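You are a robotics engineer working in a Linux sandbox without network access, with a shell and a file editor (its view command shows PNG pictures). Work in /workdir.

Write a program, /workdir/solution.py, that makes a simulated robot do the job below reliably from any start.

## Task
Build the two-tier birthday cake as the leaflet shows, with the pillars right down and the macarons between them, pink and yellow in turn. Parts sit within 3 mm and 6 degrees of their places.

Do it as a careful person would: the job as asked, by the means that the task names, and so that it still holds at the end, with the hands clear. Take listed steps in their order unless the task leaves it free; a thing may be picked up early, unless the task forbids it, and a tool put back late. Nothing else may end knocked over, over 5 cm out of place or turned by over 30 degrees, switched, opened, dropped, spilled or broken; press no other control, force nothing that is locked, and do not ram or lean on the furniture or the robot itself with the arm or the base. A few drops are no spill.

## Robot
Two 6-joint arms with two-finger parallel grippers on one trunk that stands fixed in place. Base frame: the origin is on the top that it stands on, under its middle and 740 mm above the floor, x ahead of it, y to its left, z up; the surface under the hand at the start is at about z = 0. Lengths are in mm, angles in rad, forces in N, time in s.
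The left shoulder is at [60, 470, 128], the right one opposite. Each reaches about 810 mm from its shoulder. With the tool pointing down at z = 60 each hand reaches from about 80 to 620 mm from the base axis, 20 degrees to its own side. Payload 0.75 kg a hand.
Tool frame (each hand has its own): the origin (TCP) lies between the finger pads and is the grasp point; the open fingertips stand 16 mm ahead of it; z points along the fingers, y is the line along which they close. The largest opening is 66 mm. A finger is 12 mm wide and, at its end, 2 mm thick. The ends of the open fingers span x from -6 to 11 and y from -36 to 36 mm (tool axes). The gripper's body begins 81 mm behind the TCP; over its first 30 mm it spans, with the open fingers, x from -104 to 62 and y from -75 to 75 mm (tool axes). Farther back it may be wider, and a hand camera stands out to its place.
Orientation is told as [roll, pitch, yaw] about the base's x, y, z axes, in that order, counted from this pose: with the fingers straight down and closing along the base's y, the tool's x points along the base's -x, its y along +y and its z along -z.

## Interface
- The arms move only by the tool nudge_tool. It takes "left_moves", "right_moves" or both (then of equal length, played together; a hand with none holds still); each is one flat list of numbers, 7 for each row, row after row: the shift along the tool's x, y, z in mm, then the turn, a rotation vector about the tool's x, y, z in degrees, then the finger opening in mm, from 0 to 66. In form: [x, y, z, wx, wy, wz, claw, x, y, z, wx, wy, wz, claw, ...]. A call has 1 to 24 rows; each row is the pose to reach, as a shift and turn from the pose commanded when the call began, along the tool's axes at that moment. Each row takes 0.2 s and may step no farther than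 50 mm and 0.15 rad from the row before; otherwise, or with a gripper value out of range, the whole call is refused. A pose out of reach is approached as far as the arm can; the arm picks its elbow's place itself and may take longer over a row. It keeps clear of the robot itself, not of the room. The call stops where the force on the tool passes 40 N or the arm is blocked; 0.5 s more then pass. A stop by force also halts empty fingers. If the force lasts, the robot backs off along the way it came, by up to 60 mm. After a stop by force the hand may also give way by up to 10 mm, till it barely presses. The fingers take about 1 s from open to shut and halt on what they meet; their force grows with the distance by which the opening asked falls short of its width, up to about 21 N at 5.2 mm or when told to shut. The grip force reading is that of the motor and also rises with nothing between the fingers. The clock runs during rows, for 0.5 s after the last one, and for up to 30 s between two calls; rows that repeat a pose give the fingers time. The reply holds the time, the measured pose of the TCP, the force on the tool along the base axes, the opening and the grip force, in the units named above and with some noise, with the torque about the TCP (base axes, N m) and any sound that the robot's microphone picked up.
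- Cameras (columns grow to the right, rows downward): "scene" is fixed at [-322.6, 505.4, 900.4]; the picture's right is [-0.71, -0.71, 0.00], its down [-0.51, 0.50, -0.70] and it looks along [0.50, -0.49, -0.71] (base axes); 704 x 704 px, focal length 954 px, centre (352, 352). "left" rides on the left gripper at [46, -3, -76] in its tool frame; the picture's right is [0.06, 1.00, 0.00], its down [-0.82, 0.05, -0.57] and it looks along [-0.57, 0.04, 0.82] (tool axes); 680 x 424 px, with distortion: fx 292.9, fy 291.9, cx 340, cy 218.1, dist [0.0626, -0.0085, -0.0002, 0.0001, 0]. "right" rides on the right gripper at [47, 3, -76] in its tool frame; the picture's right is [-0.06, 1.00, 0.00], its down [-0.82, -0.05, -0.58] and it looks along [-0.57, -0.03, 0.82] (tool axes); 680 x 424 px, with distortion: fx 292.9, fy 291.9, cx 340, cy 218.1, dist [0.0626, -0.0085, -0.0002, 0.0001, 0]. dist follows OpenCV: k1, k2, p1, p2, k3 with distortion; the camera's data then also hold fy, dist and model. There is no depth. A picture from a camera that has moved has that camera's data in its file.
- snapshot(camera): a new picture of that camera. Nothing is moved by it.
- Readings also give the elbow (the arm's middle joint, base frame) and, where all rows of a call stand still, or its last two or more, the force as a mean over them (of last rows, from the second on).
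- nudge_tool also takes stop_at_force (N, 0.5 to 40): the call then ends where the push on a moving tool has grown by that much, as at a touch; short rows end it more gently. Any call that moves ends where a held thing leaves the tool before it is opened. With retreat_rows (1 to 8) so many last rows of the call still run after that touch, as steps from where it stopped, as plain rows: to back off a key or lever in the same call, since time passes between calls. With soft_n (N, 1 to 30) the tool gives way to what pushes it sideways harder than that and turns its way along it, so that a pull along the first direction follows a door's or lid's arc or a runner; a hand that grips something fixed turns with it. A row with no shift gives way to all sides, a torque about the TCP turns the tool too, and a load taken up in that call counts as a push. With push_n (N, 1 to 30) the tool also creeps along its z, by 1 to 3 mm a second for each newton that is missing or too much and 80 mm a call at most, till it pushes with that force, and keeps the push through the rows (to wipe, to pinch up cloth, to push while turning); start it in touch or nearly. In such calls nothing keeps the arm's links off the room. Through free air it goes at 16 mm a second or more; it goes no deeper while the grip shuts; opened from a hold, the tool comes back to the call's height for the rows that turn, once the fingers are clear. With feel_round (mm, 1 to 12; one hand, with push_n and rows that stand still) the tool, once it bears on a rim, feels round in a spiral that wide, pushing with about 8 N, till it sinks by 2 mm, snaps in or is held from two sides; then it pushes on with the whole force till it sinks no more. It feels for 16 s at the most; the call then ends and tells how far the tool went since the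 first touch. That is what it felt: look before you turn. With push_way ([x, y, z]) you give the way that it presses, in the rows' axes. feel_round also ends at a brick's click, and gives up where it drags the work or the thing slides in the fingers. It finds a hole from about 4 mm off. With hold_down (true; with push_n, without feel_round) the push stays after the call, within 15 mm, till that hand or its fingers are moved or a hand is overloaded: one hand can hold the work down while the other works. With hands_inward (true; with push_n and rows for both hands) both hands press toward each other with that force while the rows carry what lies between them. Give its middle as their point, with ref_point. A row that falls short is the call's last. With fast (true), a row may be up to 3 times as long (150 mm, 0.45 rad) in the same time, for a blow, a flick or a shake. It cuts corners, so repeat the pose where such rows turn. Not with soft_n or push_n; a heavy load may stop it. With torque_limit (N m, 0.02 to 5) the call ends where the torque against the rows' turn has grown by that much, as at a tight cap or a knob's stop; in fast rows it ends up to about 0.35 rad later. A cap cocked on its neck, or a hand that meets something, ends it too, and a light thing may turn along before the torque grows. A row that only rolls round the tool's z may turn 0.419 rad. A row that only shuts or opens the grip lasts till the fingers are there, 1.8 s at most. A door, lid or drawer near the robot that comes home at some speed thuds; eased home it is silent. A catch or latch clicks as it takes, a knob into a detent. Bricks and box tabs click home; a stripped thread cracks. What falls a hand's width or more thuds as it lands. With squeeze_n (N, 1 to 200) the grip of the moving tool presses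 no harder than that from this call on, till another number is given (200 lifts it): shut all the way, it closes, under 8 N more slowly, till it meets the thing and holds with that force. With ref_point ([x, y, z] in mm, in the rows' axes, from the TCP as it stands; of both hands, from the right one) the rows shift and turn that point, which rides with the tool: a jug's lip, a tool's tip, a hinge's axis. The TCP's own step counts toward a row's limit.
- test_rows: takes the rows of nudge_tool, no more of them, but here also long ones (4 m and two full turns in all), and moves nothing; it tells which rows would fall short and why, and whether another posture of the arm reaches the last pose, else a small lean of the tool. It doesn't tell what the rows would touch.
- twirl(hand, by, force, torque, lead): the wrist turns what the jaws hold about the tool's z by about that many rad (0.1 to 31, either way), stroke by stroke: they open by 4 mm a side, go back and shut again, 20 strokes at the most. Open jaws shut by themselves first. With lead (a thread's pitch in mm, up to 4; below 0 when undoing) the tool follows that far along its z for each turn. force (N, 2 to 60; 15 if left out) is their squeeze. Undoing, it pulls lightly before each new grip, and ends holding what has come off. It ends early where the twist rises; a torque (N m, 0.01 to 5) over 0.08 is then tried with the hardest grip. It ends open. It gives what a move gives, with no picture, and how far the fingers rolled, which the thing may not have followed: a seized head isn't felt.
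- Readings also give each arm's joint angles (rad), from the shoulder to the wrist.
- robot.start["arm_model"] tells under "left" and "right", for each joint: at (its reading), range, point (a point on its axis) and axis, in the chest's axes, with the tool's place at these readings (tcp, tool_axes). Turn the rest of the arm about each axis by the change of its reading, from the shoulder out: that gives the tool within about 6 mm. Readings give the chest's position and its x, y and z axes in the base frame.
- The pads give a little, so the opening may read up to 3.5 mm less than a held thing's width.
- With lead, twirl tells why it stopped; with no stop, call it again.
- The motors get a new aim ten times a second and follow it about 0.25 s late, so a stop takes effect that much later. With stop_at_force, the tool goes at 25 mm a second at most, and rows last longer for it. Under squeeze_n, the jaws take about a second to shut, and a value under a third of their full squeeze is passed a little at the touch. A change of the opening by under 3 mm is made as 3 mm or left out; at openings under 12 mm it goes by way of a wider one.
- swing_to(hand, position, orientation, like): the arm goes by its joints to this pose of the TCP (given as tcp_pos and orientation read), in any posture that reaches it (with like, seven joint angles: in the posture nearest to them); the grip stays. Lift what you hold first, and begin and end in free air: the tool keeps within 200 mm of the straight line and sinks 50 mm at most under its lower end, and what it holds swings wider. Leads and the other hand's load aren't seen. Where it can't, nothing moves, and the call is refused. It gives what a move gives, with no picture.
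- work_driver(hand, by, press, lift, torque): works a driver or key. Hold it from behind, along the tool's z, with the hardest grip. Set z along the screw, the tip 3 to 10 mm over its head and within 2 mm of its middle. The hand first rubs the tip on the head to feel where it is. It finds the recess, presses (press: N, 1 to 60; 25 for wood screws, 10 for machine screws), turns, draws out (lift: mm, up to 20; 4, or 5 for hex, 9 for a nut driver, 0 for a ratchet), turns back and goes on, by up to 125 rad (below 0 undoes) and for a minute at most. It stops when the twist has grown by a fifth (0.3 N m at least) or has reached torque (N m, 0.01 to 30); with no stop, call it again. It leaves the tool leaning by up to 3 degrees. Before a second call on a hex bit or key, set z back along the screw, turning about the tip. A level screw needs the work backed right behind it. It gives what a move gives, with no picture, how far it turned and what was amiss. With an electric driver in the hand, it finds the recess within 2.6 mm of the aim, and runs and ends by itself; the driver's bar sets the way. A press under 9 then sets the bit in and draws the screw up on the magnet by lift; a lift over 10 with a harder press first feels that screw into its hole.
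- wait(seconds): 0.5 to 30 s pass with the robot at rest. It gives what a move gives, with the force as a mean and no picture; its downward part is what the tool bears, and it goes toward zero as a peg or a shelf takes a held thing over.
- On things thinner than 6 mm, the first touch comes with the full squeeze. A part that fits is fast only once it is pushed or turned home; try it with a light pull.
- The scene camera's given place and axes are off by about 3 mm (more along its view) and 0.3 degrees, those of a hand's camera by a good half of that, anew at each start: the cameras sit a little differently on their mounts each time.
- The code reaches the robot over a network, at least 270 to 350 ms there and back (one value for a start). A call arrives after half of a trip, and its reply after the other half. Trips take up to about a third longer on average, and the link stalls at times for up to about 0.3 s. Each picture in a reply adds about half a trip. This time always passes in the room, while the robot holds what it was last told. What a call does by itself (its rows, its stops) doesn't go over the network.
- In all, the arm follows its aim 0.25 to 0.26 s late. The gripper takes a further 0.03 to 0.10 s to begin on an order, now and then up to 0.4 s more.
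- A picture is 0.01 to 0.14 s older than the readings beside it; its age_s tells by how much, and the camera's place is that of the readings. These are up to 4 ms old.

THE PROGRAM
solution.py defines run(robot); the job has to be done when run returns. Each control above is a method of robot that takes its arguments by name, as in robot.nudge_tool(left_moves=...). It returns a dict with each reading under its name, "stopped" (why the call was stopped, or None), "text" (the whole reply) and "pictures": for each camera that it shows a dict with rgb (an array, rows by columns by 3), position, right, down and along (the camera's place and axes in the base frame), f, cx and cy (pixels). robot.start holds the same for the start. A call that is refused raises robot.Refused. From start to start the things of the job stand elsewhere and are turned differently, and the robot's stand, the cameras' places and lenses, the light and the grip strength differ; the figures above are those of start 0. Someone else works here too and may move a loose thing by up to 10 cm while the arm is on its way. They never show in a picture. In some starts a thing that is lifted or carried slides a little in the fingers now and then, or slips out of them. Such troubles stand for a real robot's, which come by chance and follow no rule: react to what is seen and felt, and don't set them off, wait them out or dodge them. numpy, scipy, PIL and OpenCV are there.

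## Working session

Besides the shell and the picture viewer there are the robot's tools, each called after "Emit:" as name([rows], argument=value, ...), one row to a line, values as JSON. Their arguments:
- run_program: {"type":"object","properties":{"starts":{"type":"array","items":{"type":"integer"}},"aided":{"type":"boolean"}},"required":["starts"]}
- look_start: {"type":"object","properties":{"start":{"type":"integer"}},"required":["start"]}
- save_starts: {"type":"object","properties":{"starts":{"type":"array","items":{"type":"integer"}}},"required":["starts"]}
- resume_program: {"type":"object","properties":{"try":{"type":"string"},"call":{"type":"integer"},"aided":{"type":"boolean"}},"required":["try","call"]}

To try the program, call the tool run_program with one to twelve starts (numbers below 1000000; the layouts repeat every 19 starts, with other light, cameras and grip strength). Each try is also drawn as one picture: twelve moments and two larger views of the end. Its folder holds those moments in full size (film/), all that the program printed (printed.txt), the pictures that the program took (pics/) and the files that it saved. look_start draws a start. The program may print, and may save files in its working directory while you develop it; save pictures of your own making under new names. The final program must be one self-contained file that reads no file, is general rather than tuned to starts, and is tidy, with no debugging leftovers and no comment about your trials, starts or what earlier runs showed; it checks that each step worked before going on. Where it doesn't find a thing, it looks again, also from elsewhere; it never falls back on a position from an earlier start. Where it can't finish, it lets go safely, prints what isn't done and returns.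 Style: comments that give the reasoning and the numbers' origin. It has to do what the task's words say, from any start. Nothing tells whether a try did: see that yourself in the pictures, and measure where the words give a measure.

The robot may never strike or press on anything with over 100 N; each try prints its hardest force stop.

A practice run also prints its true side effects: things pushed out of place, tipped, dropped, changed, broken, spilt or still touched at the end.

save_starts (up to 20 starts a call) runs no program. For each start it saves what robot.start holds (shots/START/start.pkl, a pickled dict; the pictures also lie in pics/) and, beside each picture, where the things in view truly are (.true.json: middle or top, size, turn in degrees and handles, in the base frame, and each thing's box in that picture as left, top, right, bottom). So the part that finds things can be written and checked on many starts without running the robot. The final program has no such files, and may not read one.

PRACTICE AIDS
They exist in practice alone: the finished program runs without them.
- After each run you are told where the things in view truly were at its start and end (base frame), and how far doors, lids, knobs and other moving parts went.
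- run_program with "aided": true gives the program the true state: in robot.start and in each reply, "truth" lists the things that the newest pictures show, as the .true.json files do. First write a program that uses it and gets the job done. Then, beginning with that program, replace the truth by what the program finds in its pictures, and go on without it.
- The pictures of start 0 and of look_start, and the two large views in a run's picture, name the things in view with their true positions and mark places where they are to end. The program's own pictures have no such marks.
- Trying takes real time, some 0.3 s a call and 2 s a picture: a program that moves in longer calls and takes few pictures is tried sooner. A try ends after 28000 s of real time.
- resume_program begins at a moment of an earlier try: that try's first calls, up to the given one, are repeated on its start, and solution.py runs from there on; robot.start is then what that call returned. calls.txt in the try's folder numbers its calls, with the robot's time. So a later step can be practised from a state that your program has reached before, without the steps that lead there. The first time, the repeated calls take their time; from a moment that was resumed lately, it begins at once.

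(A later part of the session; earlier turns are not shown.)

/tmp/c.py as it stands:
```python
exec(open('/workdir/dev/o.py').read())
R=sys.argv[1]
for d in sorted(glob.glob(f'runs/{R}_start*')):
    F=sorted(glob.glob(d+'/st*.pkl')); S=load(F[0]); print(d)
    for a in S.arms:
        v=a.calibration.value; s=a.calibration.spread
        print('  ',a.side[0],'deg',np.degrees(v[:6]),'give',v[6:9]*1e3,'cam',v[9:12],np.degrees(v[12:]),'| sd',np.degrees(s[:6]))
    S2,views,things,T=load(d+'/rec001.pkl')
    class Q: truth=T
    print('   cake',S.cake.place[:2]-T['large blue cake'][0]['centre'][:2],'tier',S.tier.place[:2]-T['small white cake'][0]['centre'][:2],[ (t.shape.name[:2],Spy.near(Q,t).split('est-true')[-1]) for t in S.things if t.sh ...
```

```bash
cd /workdir && cp -r src dev/src_033; sort -k2 -n /tmp/mem.txt | tail -2; grep -h "~~TEXT" runs/033*/dbg.txt | cut -c1-200 | sort -k3 | uniq -f2 | head -20; grep "~~MOVED\|SLIPPED\|STOPPED\|NO HELPER\|no travel\|STOPOVER" runs/033*/dbg.txt | cut -c6-160; grep -h "^bearings" runs/033*/dbg.txt; sed -i 's/v\[9:12\],np.degrees(v\[12:\])/v[11:14],np.degrees(v[14:]),"stand",v[9:11]/' /tmp/c.py; python3 /tmp/c.py 033 | cut -c1-250
```

```text
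02:41:13 1984 1999 1.15
02:36:13 1997 1986 8.27
   ~~TEXT 2 left joints allow a turn about the tool's z of: [2.967, -2.967]
   ~~TEXT 6 left joints allow a turn about the tool's z of: [3.491, -2.443]
   ~~TEXT 4 left joints allow a turn about the tool's z of: [4.363, -1.571]
   ~~TEXT 280 right hand out of reach, approached as far as the arm can: row 1 (row 1: the arm would meet the robot's body; short by 4.0 mm and 0.0 rad)
   ~~TEXT 316 right hand out of reach, approached as far as the arm can: row 2 (row 2: the arm would meet the robot's body; short by 6.0 mm and 0.0 rad)
   ~~TEXT 279 right hand out of reach, approached as far as the arm can: row 3 (row 3: the arm would meet the robot's body; short by 4.0 mm and 0.0 rad)
   ~~TEXT 15 right joints allow a turn about the tool's z of: [1.571, -4.363]
   ~~TEXT 17 right joints allow a turn about the tool's z of: [2.443, -3.491]
   ~~TEXT 3 right joints allow a turn about the tool's z of: [2.967, -2.967]
   ~~TEXT 5 taken
033_start39/dbg.txt:   ~~MOVED white cake pillar [338.  17. 144.] by 283 call 63
033_start39/dbg.txt:   ~~MOVED white cake pillar [257.  22. 140.] by 80 call 92
033_start39/dbg.txt:   ~~MOVED white cake pillar [340.  99. 140.] by 81 call 121
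033_start39/dbg.txt:   ~~MOVED white cake pillar [262. 101. 140.] by 78 call 148
033_start39/dbg.txt:   ~~MOVED pink macaron [ 260. -139.  101.] by 132 call 175
033_start39/dbg.txt:   ~~MOVED pink macaron [311.  41. 171.] by 200 call 176
033_start39/dbg.txt:   ~~MOVED pink macaron [300. 132.  96.] by 118 call 177
033_start39/dbg.txt:   ~~MOVED yellow macaron [ 268. -155.   97.] by 127 call 201
033_start39/dbg.txt:   ~~MOVED yellow macaron [346.   1. 171.] by 189 call 202
033_start39/dbg.txt:   ~~MOVED yellow macaron [372.  56.  95.] by 97 call 203
033_start39/dbg.txt:      hyp SLIPPED 0.60
033_start39/dbg.txt:   ~~MOVED pink macaron [303. 130.  80.] by 4 call 212
033_start39/dbg.txt:   ~~MOVED yellow macaron [344.  19. 196.] by 31 call 228
033_start39/dbg.txt:   ~~MOVED yellow macaron [  70. -231.  301.] by 294 call 229
033_start39/dbg.txt:   ~~MOVED yellow macaron [ 271. -203.  300.] by 203 call 231
033_start39/dbg.txt:   ~~MOVED yellow macaron [ 304. -133.  302.] by 77 call 233
033_start39/dbg.txt:   ~~MOVED yellow macaron [ 222. -214.  301.] by 50 call 235
033_start39/dbg.txt:   ~~MOVED yellow macaron [ 230. -443.  301.] by 229 call 237
033_start39/dbg.txt:   ~~MOVED yellow macaron [ 259. -388.  275.] by 67 call 239
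033_start39/dbg.txt:   ~~MOVED yellow macaron [229.  65.  96.] by 140 call 240
033_start39/dbg.txt:      hyp SLIPPED 0.92
033_start39/dbg.txt:   ~~MOVED yellow macaron [372.  53.  92.] by 4 call 266
033_start39/dbg.txt:   ~~MOVED yellow macaron [226.   8. 159.] by 67 call 294
033_start39/dbg.txt:   ~~MOVED yellow macaron [227.  64. 101.] by 5 call 295
033_start39/dbg.txt:   ~~MOVED pink macaron [322. -50. 104.] by 104 call 321
033_start39/dbg.txt:      hyp SLIPPED 0.71
033_start39/dbg.txt:   ~~MOVED small white cake [331. -90. 164.] by 124 call 362
033_start39/dbg.txt:   ~~MOVED small white cake [300.  57. 155.] by 151 call 363
033_start44/dbg.txt:   ~~MOVED white cake pillar [407. -70. 138.] by 285 call 64
033_start44/dbg.txt:   ~~MOVED white cake pillar [323.  26. 159.] by 129 call 99
033_start44/dbg.txt:   ~~MOVED white cake pillar [326. -77. 134.] by 81 call 100
033_start45/dbg.txt:   ~~MOVED white cake pillar [279.  20. 137.] by 222 call 64
033_start45/dbg.txt:   ~~MOVED white cake pillar [198.  27. 140.] by 81 call 99
033_start45/dbg.txt:   ~~MOVED white cake pillar [283. 101. 140.] by 79 call 127
033_start47/dbg.txt:   ~~MOVED white cake pillar [390.  18. 141.] by 286 call 63
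033_start47/dbg.txt:   ~~MOVED white cake pillar [314.  19. 140.] by 76 call 93
033_start47/dbg.txt:   ~~MOVED white cake pillar [389. 100. 139.] by 80 call 123
033_start47/dbg.txt:   ~~MOVED white cake pillar [309.  96. 140.] by 77 call 154
033_start47/dbg.txt:   ~~MOVED pink macaron [292.  54. 164.] by 206 call 184
033_start47/dbg.txt:   ~~MOVED pink macaron [349. 128.  93.] by 117 call 185
033_start47/dbg.txt:   ~~MOVED yellow macaron [432. -40. 278.] by 351 call 208
033_start47/dbg.txt:   ~~MOVED yellow macaron [420.  62.  96.] by 209 call 209
033_start47/dbg.txt:   ~~MOVED yellow macaron [279.  56.  97.] by 141 call 258
033_start47/dbg.txt:   ~~MOVED pink macaron [352. -14.  97.] by 113 call 283
033_start47/dbg.txt:   ~~MOVED steel riser ring [ 384. -196.   25.] by 3 call 324
033_start47/dbg.txt:   ~~MOVED small white cake [371. -91. 172.] by 120 call 330
033_start47/dbg.txt:   ~~MOVED small white cake [349.  56. 156.] by 149 call 331
033_start47/dbg.txt:   ~~MOVED gold star topper [436. 193. 155.] by 163 call 372
033_start47/dbg.txt:   ~~MOVED gold star topper [345.  54. 238.] by 186 call 373
033_start47/dbg.txt:   ~~MOVED red candle [379.  55. 220.] by 279 call 403
033_start47/dbg.txt:   ~~MOVED red candle [361. 213. 246.] by 141 call 430
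033_start47/dbg.txt:   ~~MOVED red candle [315. 152. 433.] by 202 call 431
033_start47/dbg.txt:   ~~MOVED red candle [350.  25. 219.] by 42 call 432
033_start47/dbg.txt:   ~~MOVED red candle [347.  86. 217.] by 45 call 462
033_start47/dbg.txt:   ~~MOVED red candle [378. 180. 213.] by 50 call 489
033_start47/dbg.txt:   ~~MOVED red candle [320.  54. 218.] by 42 call 490
033_start48/dbg.txt:   ~~MOVED white cake pillar [359. -81. 142.] by 264 call 66
033_start48/dbg.txt:   ~~MOVED white cake pillar [280. -82. 139.] by 79 call 115
033_start48/dbg.txt:   ~~MOVED white cake pillar [359.   1. 139.] by 81 call 152
033_start48/dbg.txt:   ~~MOVED white cake pillar [278.   1. 139.] by 81 call 179
033_start48/dbg.txt:   ~~MOVED pink macaron [321.  31.  90.] by 236 call 213
033_start48/dbg.txt:   ~~MOVED yellow macaron [ 439. -212.  152.] by 228 call 236
033_start48/dbg.txt:   ~~MOVED yellow macaron [393. -40.  97.] by 186 call 237
033_start48/dbg.txt:   ~~MOVED pink macaron [319.  31.  78.] by 5 call 243
033_start48/dbg.txt:   ~~MOVED yellow macaron [248. -40.  96.] by 142 call 268
033_start48/dbg.txt:   ~~MOVED pink macaron [ 321. -110.   96.] by 141 call 291
033_start48/dbg.txt:   ~~MOVED small white cake [ 373. -282.  108.] by 34 call 325
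033_start48/dbg.txt:   ~~MOVED small white cake [ 350. -180.  169.] by 121 call 330
033_start48/dbg.txt:   ~~MOVED small white cake [320. -44. 158.] by 140 call 331
033_start48/dbg.txt:   ~~MOVED gold star topper [365. 242. 137.] by 137 call 366
033_start48/dbg.txt:   ~~MOVED gold star topper [404.  99. 219.] by 169 call 367
033_start48/dbg.txt:   ~~MOVED gold star topper [317. -42. 243.] by 167 call 368
033_start48/dbg.txt:   ~~MOVED red candle [348. -41. 220.] by 265 call 407
033_start48/dbg.txt:   ~~MOVED red candle [367.  -2. 293.] by 85 call 440
033_start48/dbg.txt:   ~~MOVED red candle [319. -70. 217.] by 41 call 441
033_start48/dbg.txt:   ~~MOVED red candle [319. -10. 217.] by 43 call 470
033_start48/dbg.txt:   ~~MOVED red candle [402. 159. 147.] by 76 call 501
033_start48/dbg.txt:   ~~MOVED red candle [330.  35. 252.] by 58 call 502
033_start48/dbg.txt:   ~~MOVED red candle [288. -41. 221.] by 43 call 503
033_start50/dbg.txt:   ~~MOVED white cake pillar [355. -88. 145.] by 309 call 64
033_start50/dbg.txt:   ~~MOVED white cake pillar [275. -87. 142.] by 80 call 92
033_start50/dbg.txt:   ~~MOVED white cake pillar [357.  -8. 141.] by 80 call 122
033_start50/dbg.txt:   ~~MOVED white cake pillar [278.  -7. 141.] by 79 call 151
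033_start50/dbg.txt:   ~~MOVED pink macaron [290. -21. 267.] by 333 call 181
033_start50/dbg.txt:   ~~MOVED pink macaron [318.  24.  97.] by 178 call 182
033_start50/dbg.txt:      hyp SLIPPED 0.58
033_start50/dbg.txt:      hyp SLIPPED 0.84
033_start50/dbg.txt:   ~~MOVED pink macaron [152. -39. 227.] by 145 call 208
033_start50/dbg.txt:   ~~MOVED pink macaron [  71. -229.  304.] by 220 call 209
033_start50/dbg.txt:   ~~MOVED pink macaron [ 272. -199.  300.] by 182 call 211
033_start50/dbg.txt:   ~~MOVED pink macaron [ 308. -130.  303.] by 78 call 213
033_start50/dbg.txt:   ~~MOVED pink macaron [ 225. -212.  302.] by 49 call 215
033_start50/dbg.txt:   ~~MOVED pink macaron [ 233. -443.  302.] by 231 call 217
033_start50/dbg.txt:   ~~MOVED pink macaron [ 261. -385.  275.] by 70 call 219
033_start50/dbg.txt:   ~~MOVED pink macaron [ 311. -120.   95.] by 144 call 220
033_start50/dbg.txt:      hyp SLIPPED 0.85
033_start50/dbg.txt:   ~~MOVED yellow macaron [388. -49.  97.] by 304 call 271
033_start50/dbg.txt:   ~~MOVED yellow macaron [ 197. -142.  147.] by 200 call 297
033_start50/dbg.txt:   ~~MOVED yellow macaron [243. -49.  97.] by 115 call 298
033_start50/dbg.txt:   ~~MOVED pink macaron [ 317. -121.   95.] by 6 call 322
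033_start50/dbg.txt:   ~~MOVED small white cake [ 360. -207.  170.] by 132 call 364
033_start50/dbg.txt:   ~~MOVED small white cake [314. -51. 154.] by 163 call 365
033_start50/dbg.txt:   ~~MOVED gold star topper [315. -50. 240.] by 419 call 395
033_start50/dbg.txt:   ~~MOVED small white cake [316. -52. 141.] by 4 call 410
033_start50/dbg.txt:   ~~MOVED red candle [344. -54. 221.] by 257 call 430
033_start50/dbg.txt:   ~~MOVED red candle [ 249. -147.  427.] by 245 call 459
033_start50/dbg.txt:   ~~MOVED red candle [313. -78. 216.] by 40 call 460
033_start50/dbg.txt:   ~~MOVED red candle [315. -19. 218.] by 45 call 492
033_start50/dbg.txt:   ~~MOVED red candle [307. 132. 155.] by 89 call 523
033_start50/dbg.txt:   ~~MOVED red candle [293.  27. 255.] by 63 call 524
033_start50/dbg.txt:   ~~MOVED red candle [285. -49. 219.] by 40 call 525
033_start51/dbg.txt:   ~~MOVED white cake pillar [357. -70. 143.] by 235 call 64
033_start51/dbg.txt:   ~~MOVED white cake pillar [279. -72. 141.] by 78 call 92
033_start51/dbg.txt:   ~~MOVED white cake pillar [357.  11. 139.] by 81 call 119
033_start51/dbg.txt:   ~~MOVED white cake pillar [277.   7. 140.] by 79 call 146
033_start51/dbg.txt:   ~~MOVED pink macaron [318.  41.  90.] by 290 call 180
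033_start51/dbg.txt:   ~~MOVED yellow macaron [ 326. -133.  172.] by 197 call 204
033_start51/dbg.txt:   ~~MOVED yellow macaron [392. -31.  97.] by 143 call 205
033_start51/dbg.txt:   ~~MOVED yellow macaron [246. -33.  96.] by 143 call 253
033_start51/dbg.txt:   STOPPED None 342
033_start51/dbg.txt:   (no travel) the right arm was held up on its way
033_start51/dbg.txt:   STOPPED None 385
033_start51/dbg.txt:   ~~MOVED pink macaron [ 259. -244.   78.] by 135 call 398
033_start51/dbg.txt:   ~~MOVED pink macaron [ 322. -105.   94.] by 144 call 399
033_start51/dbg.txt:      hyp SLIPPED 0.52
033_start51/dbg.txt:   ~~MOVED small white cake [ 380. -306.  100.] by 9 call 456
033_start51/dbg.txt:   ~~MOVED small white cake [ 382. -310.   73.] by 4 call 457
033_start52/dbg.txt:   ~~MOVED white cake pillar [164.  -1. 160.] by 191 call 64
033_start52/dbg.txt:   ~~MOVED white cake pillar [242. -79. 138.] by 112 call 65
033_start52/dbg.txt:   ~~MOVED white cake pillar [139.  11. 167.] by 29 call 96
033_start52/dbg.txt:   ~~MOVED white cake pillar [159. -73. 137.] by 76 call 97
033_start52/dbg.txt:   ~~MOVED white cake pillar [247.   1. 140.] by 80 call 132
033_start52/dbg.txt:   ~~MOVED white cake pillar [142. 188. 144.] by 39 call 164
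033_start52/dbg.txt:   ~~MOVED white cake pillar [152.  84. 176.] by 75 call 165
033_start52/dbg.txt:   ~~MOVED white cake pillar [169.   8. 139.] by 23 call 166
033_start52/dbg.txt:   ~~MOVED pink macaron [214.  34.  96.] by 272 call 196
033_start52/dbg.txt:   ~~MOVED yellow macaron [ 160. -112.  147.] by 196 call 222
033_start52/dbg.txt:   ~~MOVED yellow macaron [275. -47.  96.] by 142 call 223
033_start52/dbg.txt:   ~~MOVED yellow macaron [132. -30.  96.] by 101 call 248
033_start52/dbg.txt:   ~~MOVED pink macaron [ 197. -110.   95.] by 145 call 271
033_start52/dbg.txt:   ~~MOVED small white cake [ 230. -201.  163.] by 145 call 311
033_start52/dbg.txt:   ~~MOVED small white cake [200. -36. 148.] by 168 call 312
033_start52/dbg.txt:      hyp SLIPPED 0.76
033_start52/dbg.txt:      hyp SLIPPED 0.77
033_start52/dbg.txt:   ~~MOVED gold star topper [339. 101. 171.] by 226 call 342
033_start52/dbg.txt:   ~~MOVED gold star topper [203. -37. 237.] by 205 call 343
033_start52/dbg.txt:   ~~MOVED white cake pillar [167.   5.  67.] by 3 call 352
033_start52/dbg.txt:   ~~MOVED red candle [234. -40. 217.] by 260 call 372
033_start52/dbg.txt:   ~~MOVED red candle [220. -28. 358.] by 142 call 400
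033_start52/dbg.txt:   ~~MOVED red candle [201. -63. 218.] by 40 call 401
033_start52/dbg.txt:   ~~MOVED red candle [237. 177. 103.] by 59 call 431
033_start52/dbg.txt:   ~~MOVED red candle [207.  -7. 218.] by 43 call 432
033_start52/dbg.txt:   ~~MOVED red candle [242.  75. 178.] by 89 call 460
033_start52/dbg.txt:   ~~MOVED red candle [173. -35. 219.] by 40 call 461
033_start54/dbg.txt:   ~~MOVED white cake pillar [272. -48. 143.] by 262 call 63
033_start54/dbg.txt:   ~~MOVED white cake pillar [193. -37. 141.] by 80 call 96
033_start54/dbg.txt:   ~~MOVED white cake pillar [284.  31. 140.] by 80 call 125
033_start54/dbg.txt:   ~~MOVED white cake pillar [205.  42. 140.] by 80 call 152
033_start54/dbg.txt:   ~~MOVED pink macaron [250.  66.  93.] by 314 call 185
033_start54/dbg.txt:   ~~MOVED yellow macaron [273. -53. 219.] by 258 call 214
033_start54/dbg.txt:   ~~MOVED yellow macaron [312. -15.  98.] by 133 call 215
033_start54/dbg.txt:   ~~MOVED yellow macaron [157. -79. 126.] by 151 call 244
033_start54/dbg.txt:   ~~MOVED yellow macaron [168.   9.  96.] by 94 call 245
033_start54/dbg.txt:   ~~MOVED pink macaron [ 235. -329.  149.] by 152 call 298
033_start54/dbg.txt:   ~~MOVED pink macaron [ 258. -176.  161.] by 155 call 299
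033_start54/dbg.txt:   ~~MOVED pink macaron [228. -74.  98.] by 124 call 300
033_start54/dbg.txt:      hyp SLIPPED 0.73
033_start54/dbg.txt:   ~~MOVED small white cake [ 253. -170.  163.] by 137 call 339
033_start54/dbg.txt:   ~~MOVED small white cake [237.  -6. 156.] by 165 call 340
033_start54/dbg.txt:   ~~MOVED gold star topper [387. 200. 161.] by 231 call 368
033_start54/dbg.txt:   ~~MOVED gold star topper [239.  -5. 240.] by 265 call 369
033_start54/dbg.txt:   ~~MOVED red candle [269. -11. 221.] by 262 call 398
033_start54/dbg.txt:   ~~MOVED red candle [335. 190. 169.] by 129 call 427
033_start54/dbg.txt:   ~~MOVED red candle [269.  56. 330.] by 128 call 428
033_start54/dbg.txt:   ~~MOVED red candle [236. -35. 221.] by 41 call 429
033_start54/dbg.txt:   ~~MOVED red candle [242.  25. 221.] by 45 call 458
033_start54/dbg.txt:   ~~MOVED red candle [226.  72. 301.] by 54 call 486
033_start54/dbg.txt:   ~~MOVED red candle [209.  -1. 221.] by 42 call 487
033_start56/dbg.txt:   ~~MOVED white cake pillar [232. -46. 143.] by 274 call 63
033_start56/dbg.txt:   ~~MOVED white cake pillar [152. -51. 141.] by 80 call 99
033_start56/dbg.txt:   ~~MOVED white cake pillar [225.  33. 140.] by 78 call 127
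033_start56/dbg.txt:   ~~MOVED white cake pillar [146.  27. 138.] by 78 call 154
033_start56/dbg.txt:   ~~MOVED pink macaron [280. -66. 214.] by 270 call 182
033_start56/dbg.txt:   ~~MOVED pink macaron [183.  64.  93.] by 202 call 183
033_start56/dbg.txt:   ~~MOVED yellow macaron [218. -77. 184.] by 248 call 208
033_start56/dbg.txt:   ~~MOVED yellow macaron [264.  -6.  96.] by 122 call 209
033_start56/dbg.txt:   ~~MOVED yellow macaron [119. -16.  94.] by 143 call 233
033_start56/dbg.txt:   ~~MOVED pink macaron [196. -82.  94.] by 130 call 257
033_start56/dbg.txt:   ~~MOVED small white cake [ 258. -252.  104.] by 30 call 294
033_start56/dbg.txt:      hyp SLIPPED 0.67
033_start56/dbg.txt:   ~~MOVED small white cake [ 228. -153.  167.] by 121 call 299
033_start56/dbg.txt:   ~~MOVED small white cake [189. -15. 153.] by 144 call 300
033_start56/dbg.txt:   ~~MOVED small white cake [189. -14. 150.] by 3 call 304
033_start56/dbg.txt:   ~~MOVED small white cake [189. -11. 142.] by 9 call 308
033_start56/dbg.txt:   choice -2.4 STOPOVER
033_start56/dbg.txt:   ~~MOVED gold star topper [  7. 145. 116.] by 207 call 329
033_start56/dbg.txt:   ~~MOVED gold star topper [189.  -9. 241.] by 269 call 330
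033_start56/dbg.txt:   ~~MOVED red candle [270.  76. 163.] by 152 call 387
033_start56/dbg.txt:   ~~MOVED red candle [217.  -7. 220.] by 114 call 388
033_start56/dbg.txt:   choice 1.5 STOPOVER
033_start56/dbg.txt:   ~~MOVED red candle [235. 127. 345.] by 184 call 426
033_start56/dbg.txt:   ~~MOVED red candle [161. -15. 220.] by 57 call 427
033_start56/dbg.txt:   ~~MOVED red candle [283. 135. 189.] by 66 call 483
033_start56/dbg.txt:   ~~MOVED red candle [187.  19. 220.] by 40 call 484
033_start56/dbg.txt:   ~~MOVED red candle [217.  72. 281.] by 86 call 514
bearings rec001.pkl [0.43 0.48 0.49 0.09 0.09 0.09]
bearings rec001.pkl [0.47 0.56 0.41 0.07 0.09 0.07]
bearings rec001.pkl [0.38 0.4  0.43 0.07 0.07 0.1 ]
bearings rec001.pkl [0.39 0.46 0.35 0.08 0.07 0.05]
bearings rec001.pkl [0.43 0.53 0.33 0.08 0.05 0.05]
bearings rec001.pkl [0.42 0.5  0.44 0.09 0.1  0.09]
bearings rec001.pkl [0.49 0.53 0.42 0.07 0.09 0.06]
bearings rec001.pkl [0.48 0.46 0.51 0.08 0.11 0.07]
bearings rec001.pkl [0.5  0.49 0.59 0.1  0.12 0.07]
bearings rec001.pkl [0.49 0.45 0.41 0.06 0.09 0.06]
runs/033_start39
   l deg [-0.62  0.43 -0.63  0.42  1.74  0.01] give [-0.14 -1.54  5.39] cam [-0.89 -2.25  0.32] [ 0.05 -0.14 -0.05] stand [1.28 4.63] | sd [0.39 0.23 0.39 0.07 0.12 0.18]
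   r deg [-1.04  0.02 -0.17  5.06 -0.83 -0.82] give [-0.13 -0.77  1.87] cam [-0.92 -1.46 -1.4 ] [ 0.11 -0.   -0.03] stand [ 4.03 -4.66] | sd [0.39 0.23 0.39 0.07 0.13 0.16]
   cake [3.78 4.43] tier [5.9  4.83] [('ca', ' [ 0.7  5.7 -0.5]'), ('ca', ' [ 1.4  6.5 -0.5]'), ('pi', ' [ 0.9  4.2 -0. ]'), ('pi', ' [-0.4  4.2 -0. ]'), ('st', ' [ 1.9  7.3 -0.1]'), ('ye', ' [ 6.1  2.3 -0.5]'), ('ye', ' [ 5.   3.  -0.5]')]
runs/033_start44
   l deg [-0.02  0.19 -0.28 -1.5   1.52  2.37] give [ 0.14 -1.27  5.34] cam [-0.34 -1.12  0.53] [-0.11  0.02 -0.13] stand [2.05 0.73] | sd [0.37 0.22 0.39 0.07 0.13 0.16]
   r deg [ 0.52  0.13 -0.15  0.19 -2.53  2.24] give [-0.08 -1.52  5.2 ] cam [ 0.62 -1.71  0.29] [ 0.17  0.12 -0.08] stand [-2.55 -1.22] | sd [0.38 0.22 0.38 0.07 0.12 0.17]
   cake [4.26 3.24] tier [5.8  2.18] [('ca', ' [ 1.5  4.7 -0.5]'), ('ca', ' [ 1.8  4.7 -0.5]'), ('pi', ' [ 1.4  3.  -0. ]'), ('pi', ' [ 0.1  3.7 -0. ]'), ('st', ' [ 2.1  2.4 -0.1]'), ('ye', ' [ 5.7  0.9 -0.5]'), ('ye', ' [ 5.4  1.8 -0.5]')]
runs/033_start45
   l deg [ 0.59  0.1  -0.15 -3.54 -0.73  1.11] give [ 0.2  -1.07  6.69] cam [ 0.25 -1.01  1.69] [ 0.16 -0.06  0.02] stand [-2.83  0.14] | sd [0.39 0.22 0.38 0.07 0.11 0.17]
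   r deg [ 0.2   0.08 -0.13  1.4  -2.01 -0.14] give [-0.07 -0.88  3.5 ] cam [ 0.06 -0.74  2.97] [ 0.06  0.06 -0.12] stand [ 2.63 -0.77] | sd [0.39 0.21 0.38 0.07 0.12 0.16]
   cake [5.33 3.45] tier [7.22 3.93] [('ca', ' [ 3.9  5.2 -0.5]'), ('ca', ' [ 2.   5.2 -0.5]'), ('pi', ' [-10.6  46.5  -0. ]'), ('pi', ' [2.5 4.  0. ]'), ('st', ' [ 2.7  6.4 -0.1]'), ('ye', ' [ 7.5  2.3 -0.5]'), ('ye', ' [ 7.7  2.  -0.5]')]
runs/033_start47
   l deg [-0.64 -0.11 -0.05  2.78 -0.35  1.84] give [-0.33 -0.99  5.72] cam [-0.27 -0.29  1.53] [-0.16 -0.14  0.14] stand [3.02 2.2 ] | sd [0.38 0.22 0.38 0.07 0.12 0.17]
   r deg [-0.38  0.07 -0.04  0.54 -0.78 -0.79] give [ 0.08 -0.92  2.76] cam [-1.41 -1.52  0.58] [-0.11 -0.2   0.05] stand [-2.97 -2.25] | sd [0.38 0.23 0.39 0.07 0.13 0.16]
   cake [ 2.69 -2.91] tier [ 1.85 -3.45] [('ca', ' [ 3.7 -2.4 -0.5]'), ('ca', ' [ 3.6 -2.3 -0.5]'), ('pi', ' [ 3.5 -1.3  0. ]'), ('pi', ' [ 2.9 -2.  -0. ]'), ('st', ' [ 4.8 -2.8 -0.1]'), ('ye', ' [ 0.7 -4.5 -0.5]'), ('ye', ' [ 1.5 -3.3 -0.5]')]
runs/033_start48
   l deg [-0.36 -0.1   0.09  1.54  1.7  -0.51] give [-0.45 -1.03  5.09] cam [ 1.67 -2.3  -0.43] [-0.01 -0.11  0.07] stand [4.71 2.55] | sd [0.39 0.22 0.38 0.07 0.12 0.16]
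   r deg [-0.37 -0.09  0.14  1.19  1.3   2.01] give [-0.11 -1.04  2.45] cam [ 0.46 -0.28 -1.14] [-0.11 -0.06 -0.  ] stand [ 1.03 -2.52] | sd [0.39 0.22 0.38 0.07 0.12 0.18]
   cake [-1.95 -0.47] tier [-3.47 -0.98] [('ca', ' [-2.7 -0.1 -0.5]'), ('ca', ' [-2.5 -0.5 -0.5]'), ('pi', ' [-2.7 -0.1 -0. ]'), ('pi', ' [-3.1 -0.5 -0. ]'), ('st', ' [-2.1  0.1 -0.1]'), ('ye', ' [-3.4 -2.  -0.5]'), ('ye', ' [-3.  -1.  -0.5]')]
runs/033_start50
   l deg [-0.56  0.19 -0.03  1.86 -0.61  2.75] give [-0.22 -0.99  4.18] cam [-0.9  -0.13  1.32] [-0.04  0.08  0.1 ] stand [0.14 2.89] | sd [0.39 0.22 0.38 0.07 0.13 0.16]
   r deg [-1.02 -0.14 -0.17  3.34 -1.21  1.58] give [-0.22 -1.32  4.82] cam [ 0.48 -0.14  1.82] [-0.11 -0.13  0.2 ] stand [-1.2  -4.06] | sd [0.39 0.22 0.38 0.07 0.12 0.21]
   cake [2.99 0.23] tier [ 2.66 -0.91] [('ca', ' [ 2.9  0.8 -0.5]'), ('ca', ' [ 3.   0.7 -0.5]'), ('pi', ' [ 2.9  0.4 -0. ]'), ('pi', ' [ 2.1  0.5 -0. ]'), ('st', ' [ 3.4  0.5 -0.1]'), ('ye', ' [ 2.7 -0.5 -0.5]'), ('ye', ' [ 2.1 -1.2 -0.5]')]
runs/033_start51
   l deg [ 0.31 -0.24  0.19 -1.05 -0.99  1.97] give [-0.19 -1.16  3.83] cam [-0.48 -0.85  1.79] [-0.15 -0.05 -0.09] stand [ 2.15 -0.36] | sd [0.38 0.22 0.39 0.07 0.13 0.16]
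   r deg [ 0.55  0.25 -0.14 -1.27 -1.84 -0.06] give [-0.23 -1.33  6.83] cam [0.75 0.47 1.  ] [ 0.03  0.13 -0.21] stand [-1.43 -0.62] | sd [0.39 0.22 0.38 0.07 0.12 0.17]
   cake [ 6.33 -0.95] tier [ 4.97 -1.11] [('ca', ' [ 5.4  0.5 -0.5]'), ('ca', ' [ 6.   0.5 -0.5]'), ('pi', ' [ 4.4 -0.3  0. ]'), ('pi', ' [ 5.2 -0.2  0. ]'), ('st', ' [ 5.5 -0.  -0.1]'), ('ye', ' [ 5.6 -1.5 -0.5]'), ('ye', ' [ 4.8 -0.5 -0.5]')]
runs/033_start52
   l deg [-0.16  0.03  0.15 -1.41  2.5   2.39] give [ 0.1  -0.69  5.73] cam [-0.82 -0.71 -0.52] [0.11 0.14 0.08] stand [4.98 0.71] | sd [0.4  0.22 0.39 0.07 0.13 0.17]
   r deg [-0.06  0.29 -0.56  1.76 -1.46 -3.58] give [-0.4  -2.53  4.44] cam [-0.79 -0.89  1.42] [ 0.1   0.28 -0.19] stand [-2.33 -2.  ] | sd [0.4  0.21 0.38 0.07 0.12 0.18]
   cake [1.41 2.18] tier [4.47 1.56] [('ca', ' [-2.2  3.3 -0.5]'), ('ca', ' [-1.   3.8 -0.5]'), ('pi', ' [-1.8  2.2 -0. ]'), ('pi', ' [-2.  2. -0.]'), ('st', ' [-1.4  4.8 -0.1]'), ('ye', ' [ 2.6  1.2 -0.5]'), ('ye', ' [ 3.2  0.1 -0.5]')]
runs/033_start54
   l deg [ 0.35  0.23 -0.17 -1.79  0.49 -2.87] give [ 0.08 -0.58  8.09] cam [ 0.7  -0.93  0.7 ] [-0.06  0.15 -0.04] stand [1.98 1.38] | sd [0.39 0.22 0.38 0.07 0.12 0.17]
   r deg [ 0.17  0.35 -0.66  0.24  1.15 -4.28] give [-0.38 -2.5   5.64] cam [ 0.21 -1.24 -2.25] [ 0.17  0.26 -0.05] stand [ 3.59 -0.65] | sd [0.39 0.21 0.38 0.07 0.12 0.17]
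   cake [3.4 2.2] tier [3.48 1.4 ] [('ca', ' [ 2.2  3.2 -0.5]'), ('ca', ' [ 2.5  3.1 -0.5]'), ('pi', ' [ 1.5  2.8 -0. ]'), ('pi', ' [ 1.7  3.1 -0. ]'), ('st', ' [ 2.9  4.4 -0.1]'), ('ye', ' [ 2.6  2.4 -0.5]'), ('ye', ' [ 3.   1.7 -0.5]')]
runs/033_start56
   l deg [ 0.37  0.24  0.   -1.49 -0.6  -1.9 ] give [-0.15 -1.23  3.39] cam [-2.69  0.02  2.84] [-0.27 -0.24 -0.06] stand [ 4.62 -1.34] | sd [0.4  0.22 0.39 0.08 0.14 0.22]
   r deg [ 1.21  0.25 -0.08 -3.26 -2.68 -1.93] give [ 0.14 -0.69  7.88] cam [ 1.61 -0.16 -0.92] [ 0.2  -0.06 -0.04] stand [0.33 1.93] | sd [0.4  0.21 0.38 0.07 0.12 0.18]
   cake [ 8.88 -0.33] tier [ 8.66 -1.09] [('ca', ' [ 8.1  0.9 -0.5]'), ('ca', ' [ 7.9  0.7 -0.5]'), ('pi', ' [ 7.6 -0.1  0. ]'), ('pi', ' [ 7.3 -0.2 -0. ]'), ('st', ' [ 7.1  0.3 -0.1]'), ('ye', ' [ 8.6 -1.  -0.5]'), ('ye', ' [ 8.5 -1.7 -0.5]')]
```

```bash
cd /workdir && for s in 44 45 54; do echo "#### $s"; grep -v "test\|cand " runs/033_start$s/dbg.txt | grep -B8 "SETBACK" | cut -c1-170; done
```

```text
#### 44
      check rec018.pkl
      fit017 large cake 0.75 pillar 0.93
   seated pillar [-39.72 -40.4   12.32] [-0.26 -0.06 -0.  ] squash 0.000 agree 0.93 0.75 TRUE [327.0, -77.0, 67.0] tilt 0 yaw 109.0 est-true [5.9 2.4 0.3]
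=== STEP 2 call 129 t 279.2 real 412 cpu 64
   choice 8.9 
PICK pillar left h78/30 call 129 279.2
      close rec019.pkl
      fit018 pillar 0.15
!!! SETBACK the pillar is not where it was call 135 t 298.2
=== STEP 2 call 160 t 357.3 real 476 cpu 73
   choice 8.9 
PICK pillar left h78/30 call 160 357.3
      close rec020.pkl
      fit019 pillar 0.17
!!! SETBACK the pillar is not where it was call 165 t 376.3
=== STEP 2 call 190 t 432.5 real 539 cpu 82
   choice 8.9 
PICK pillar left h78/30 call 190 432.5
      close rec021.pkl
      fit020 pillar 0.15
!!! SETBACK the pillar is not where it was call 195 t 450.9
=== STEP 2 call 219 t 504.7 real 603 cpu 92
   choice 8.9 
PICK pillar left h78/30 call 219 504.7
      close rec022.pkl
      fit021 pillar 0.11
!!! SETBACK the pillar is not where it was call 224 t 524.4
#### 45
      check rec023.pkl
      fit022 large cake 0.95 pillar 0.93
   seated pillar [40.7  39.74 12.98] [-0.11 -0.59 -0.  ] squash 0.000 agree 0.93 0.95 TRUE [285.0, 99.0, 67.0] tilt 0 yaw -19.0 est-true [5.  5.4 1. ]
=== STEP 3 call 144 t 303.7 real 460 cpu 63
   choice 8.9 
PICK pillar left h78/30 call 144 303.7
      close rec024.pkl
      fit023 pillar 0.17
!!! SETBACK the pillar is not where it was call 150 t 320.9
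=== STEP 3 call 175 t 378.1 real 517 cpu 70
   choice 8.9 
PICK pillar left h78/30 call 175 378.1
      close rec025.pkl
      fit024 pillar 0.14
!!! SETBACK the pillar is not where it was call 180 t 393.5
=== STEP 3 call 205 t 448.1 real 577 cpu 76
   choice 8.9 
PICK pillar left h78/30 call 205 448.1
      close rec026.pkl
      fit025 pillar 0.17
!!! SETBACK the pillar is not where it was call 210 t 463.8
=== STEP 3 call 235 t 520.0 real 640 cpu 82
   choice 8.9 
PICK pillar left h78/30 call 235 520.0
      close rec027.pkl
      fit026 pillar 0.20
!!! SETBACK the pillar is not where it was call 240 t 536.0
#### 54
      check rec053.pkl
      fit052 large cake 0.70 yellow macaron 0.92
   seated yellow macaron [-72.62   0.62  70.08] [ 0.71 -0.59  0.  ] squash 0.000 agree 0.92 0.70 TRUE [168.0, 7.0, 81.0] tilt 0 yaw 127.0 est-true [ 2.7 -0.9 -0.4]
=== STEP 1 call 258 t 477.1 real 587 cpu 78
   choice 9.1 
PICK pillar right h78/30s call 258 477.1
      close rec054.pkl
      fit053 pillar 0.22
!!! SETBACK the pillar is not where it was call 263 t 489.4
```

```bash
cd /workdir; ls; wc -l src/*
```

```text
build.sh
dev
pics
runs
shots
solution.py
src
start0
tab.py
v
v_list.txt
   116 src/10_geo.py
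   309 src/20_arm.py
   353 src/30_vision.py
   233 src/40_things.py
   176 src/50_moves.py
   164 src/55_grips.py
   220 src/60_find.py
   326 src/70_skills.py
   173 src/80_job.py
  2070 total
```

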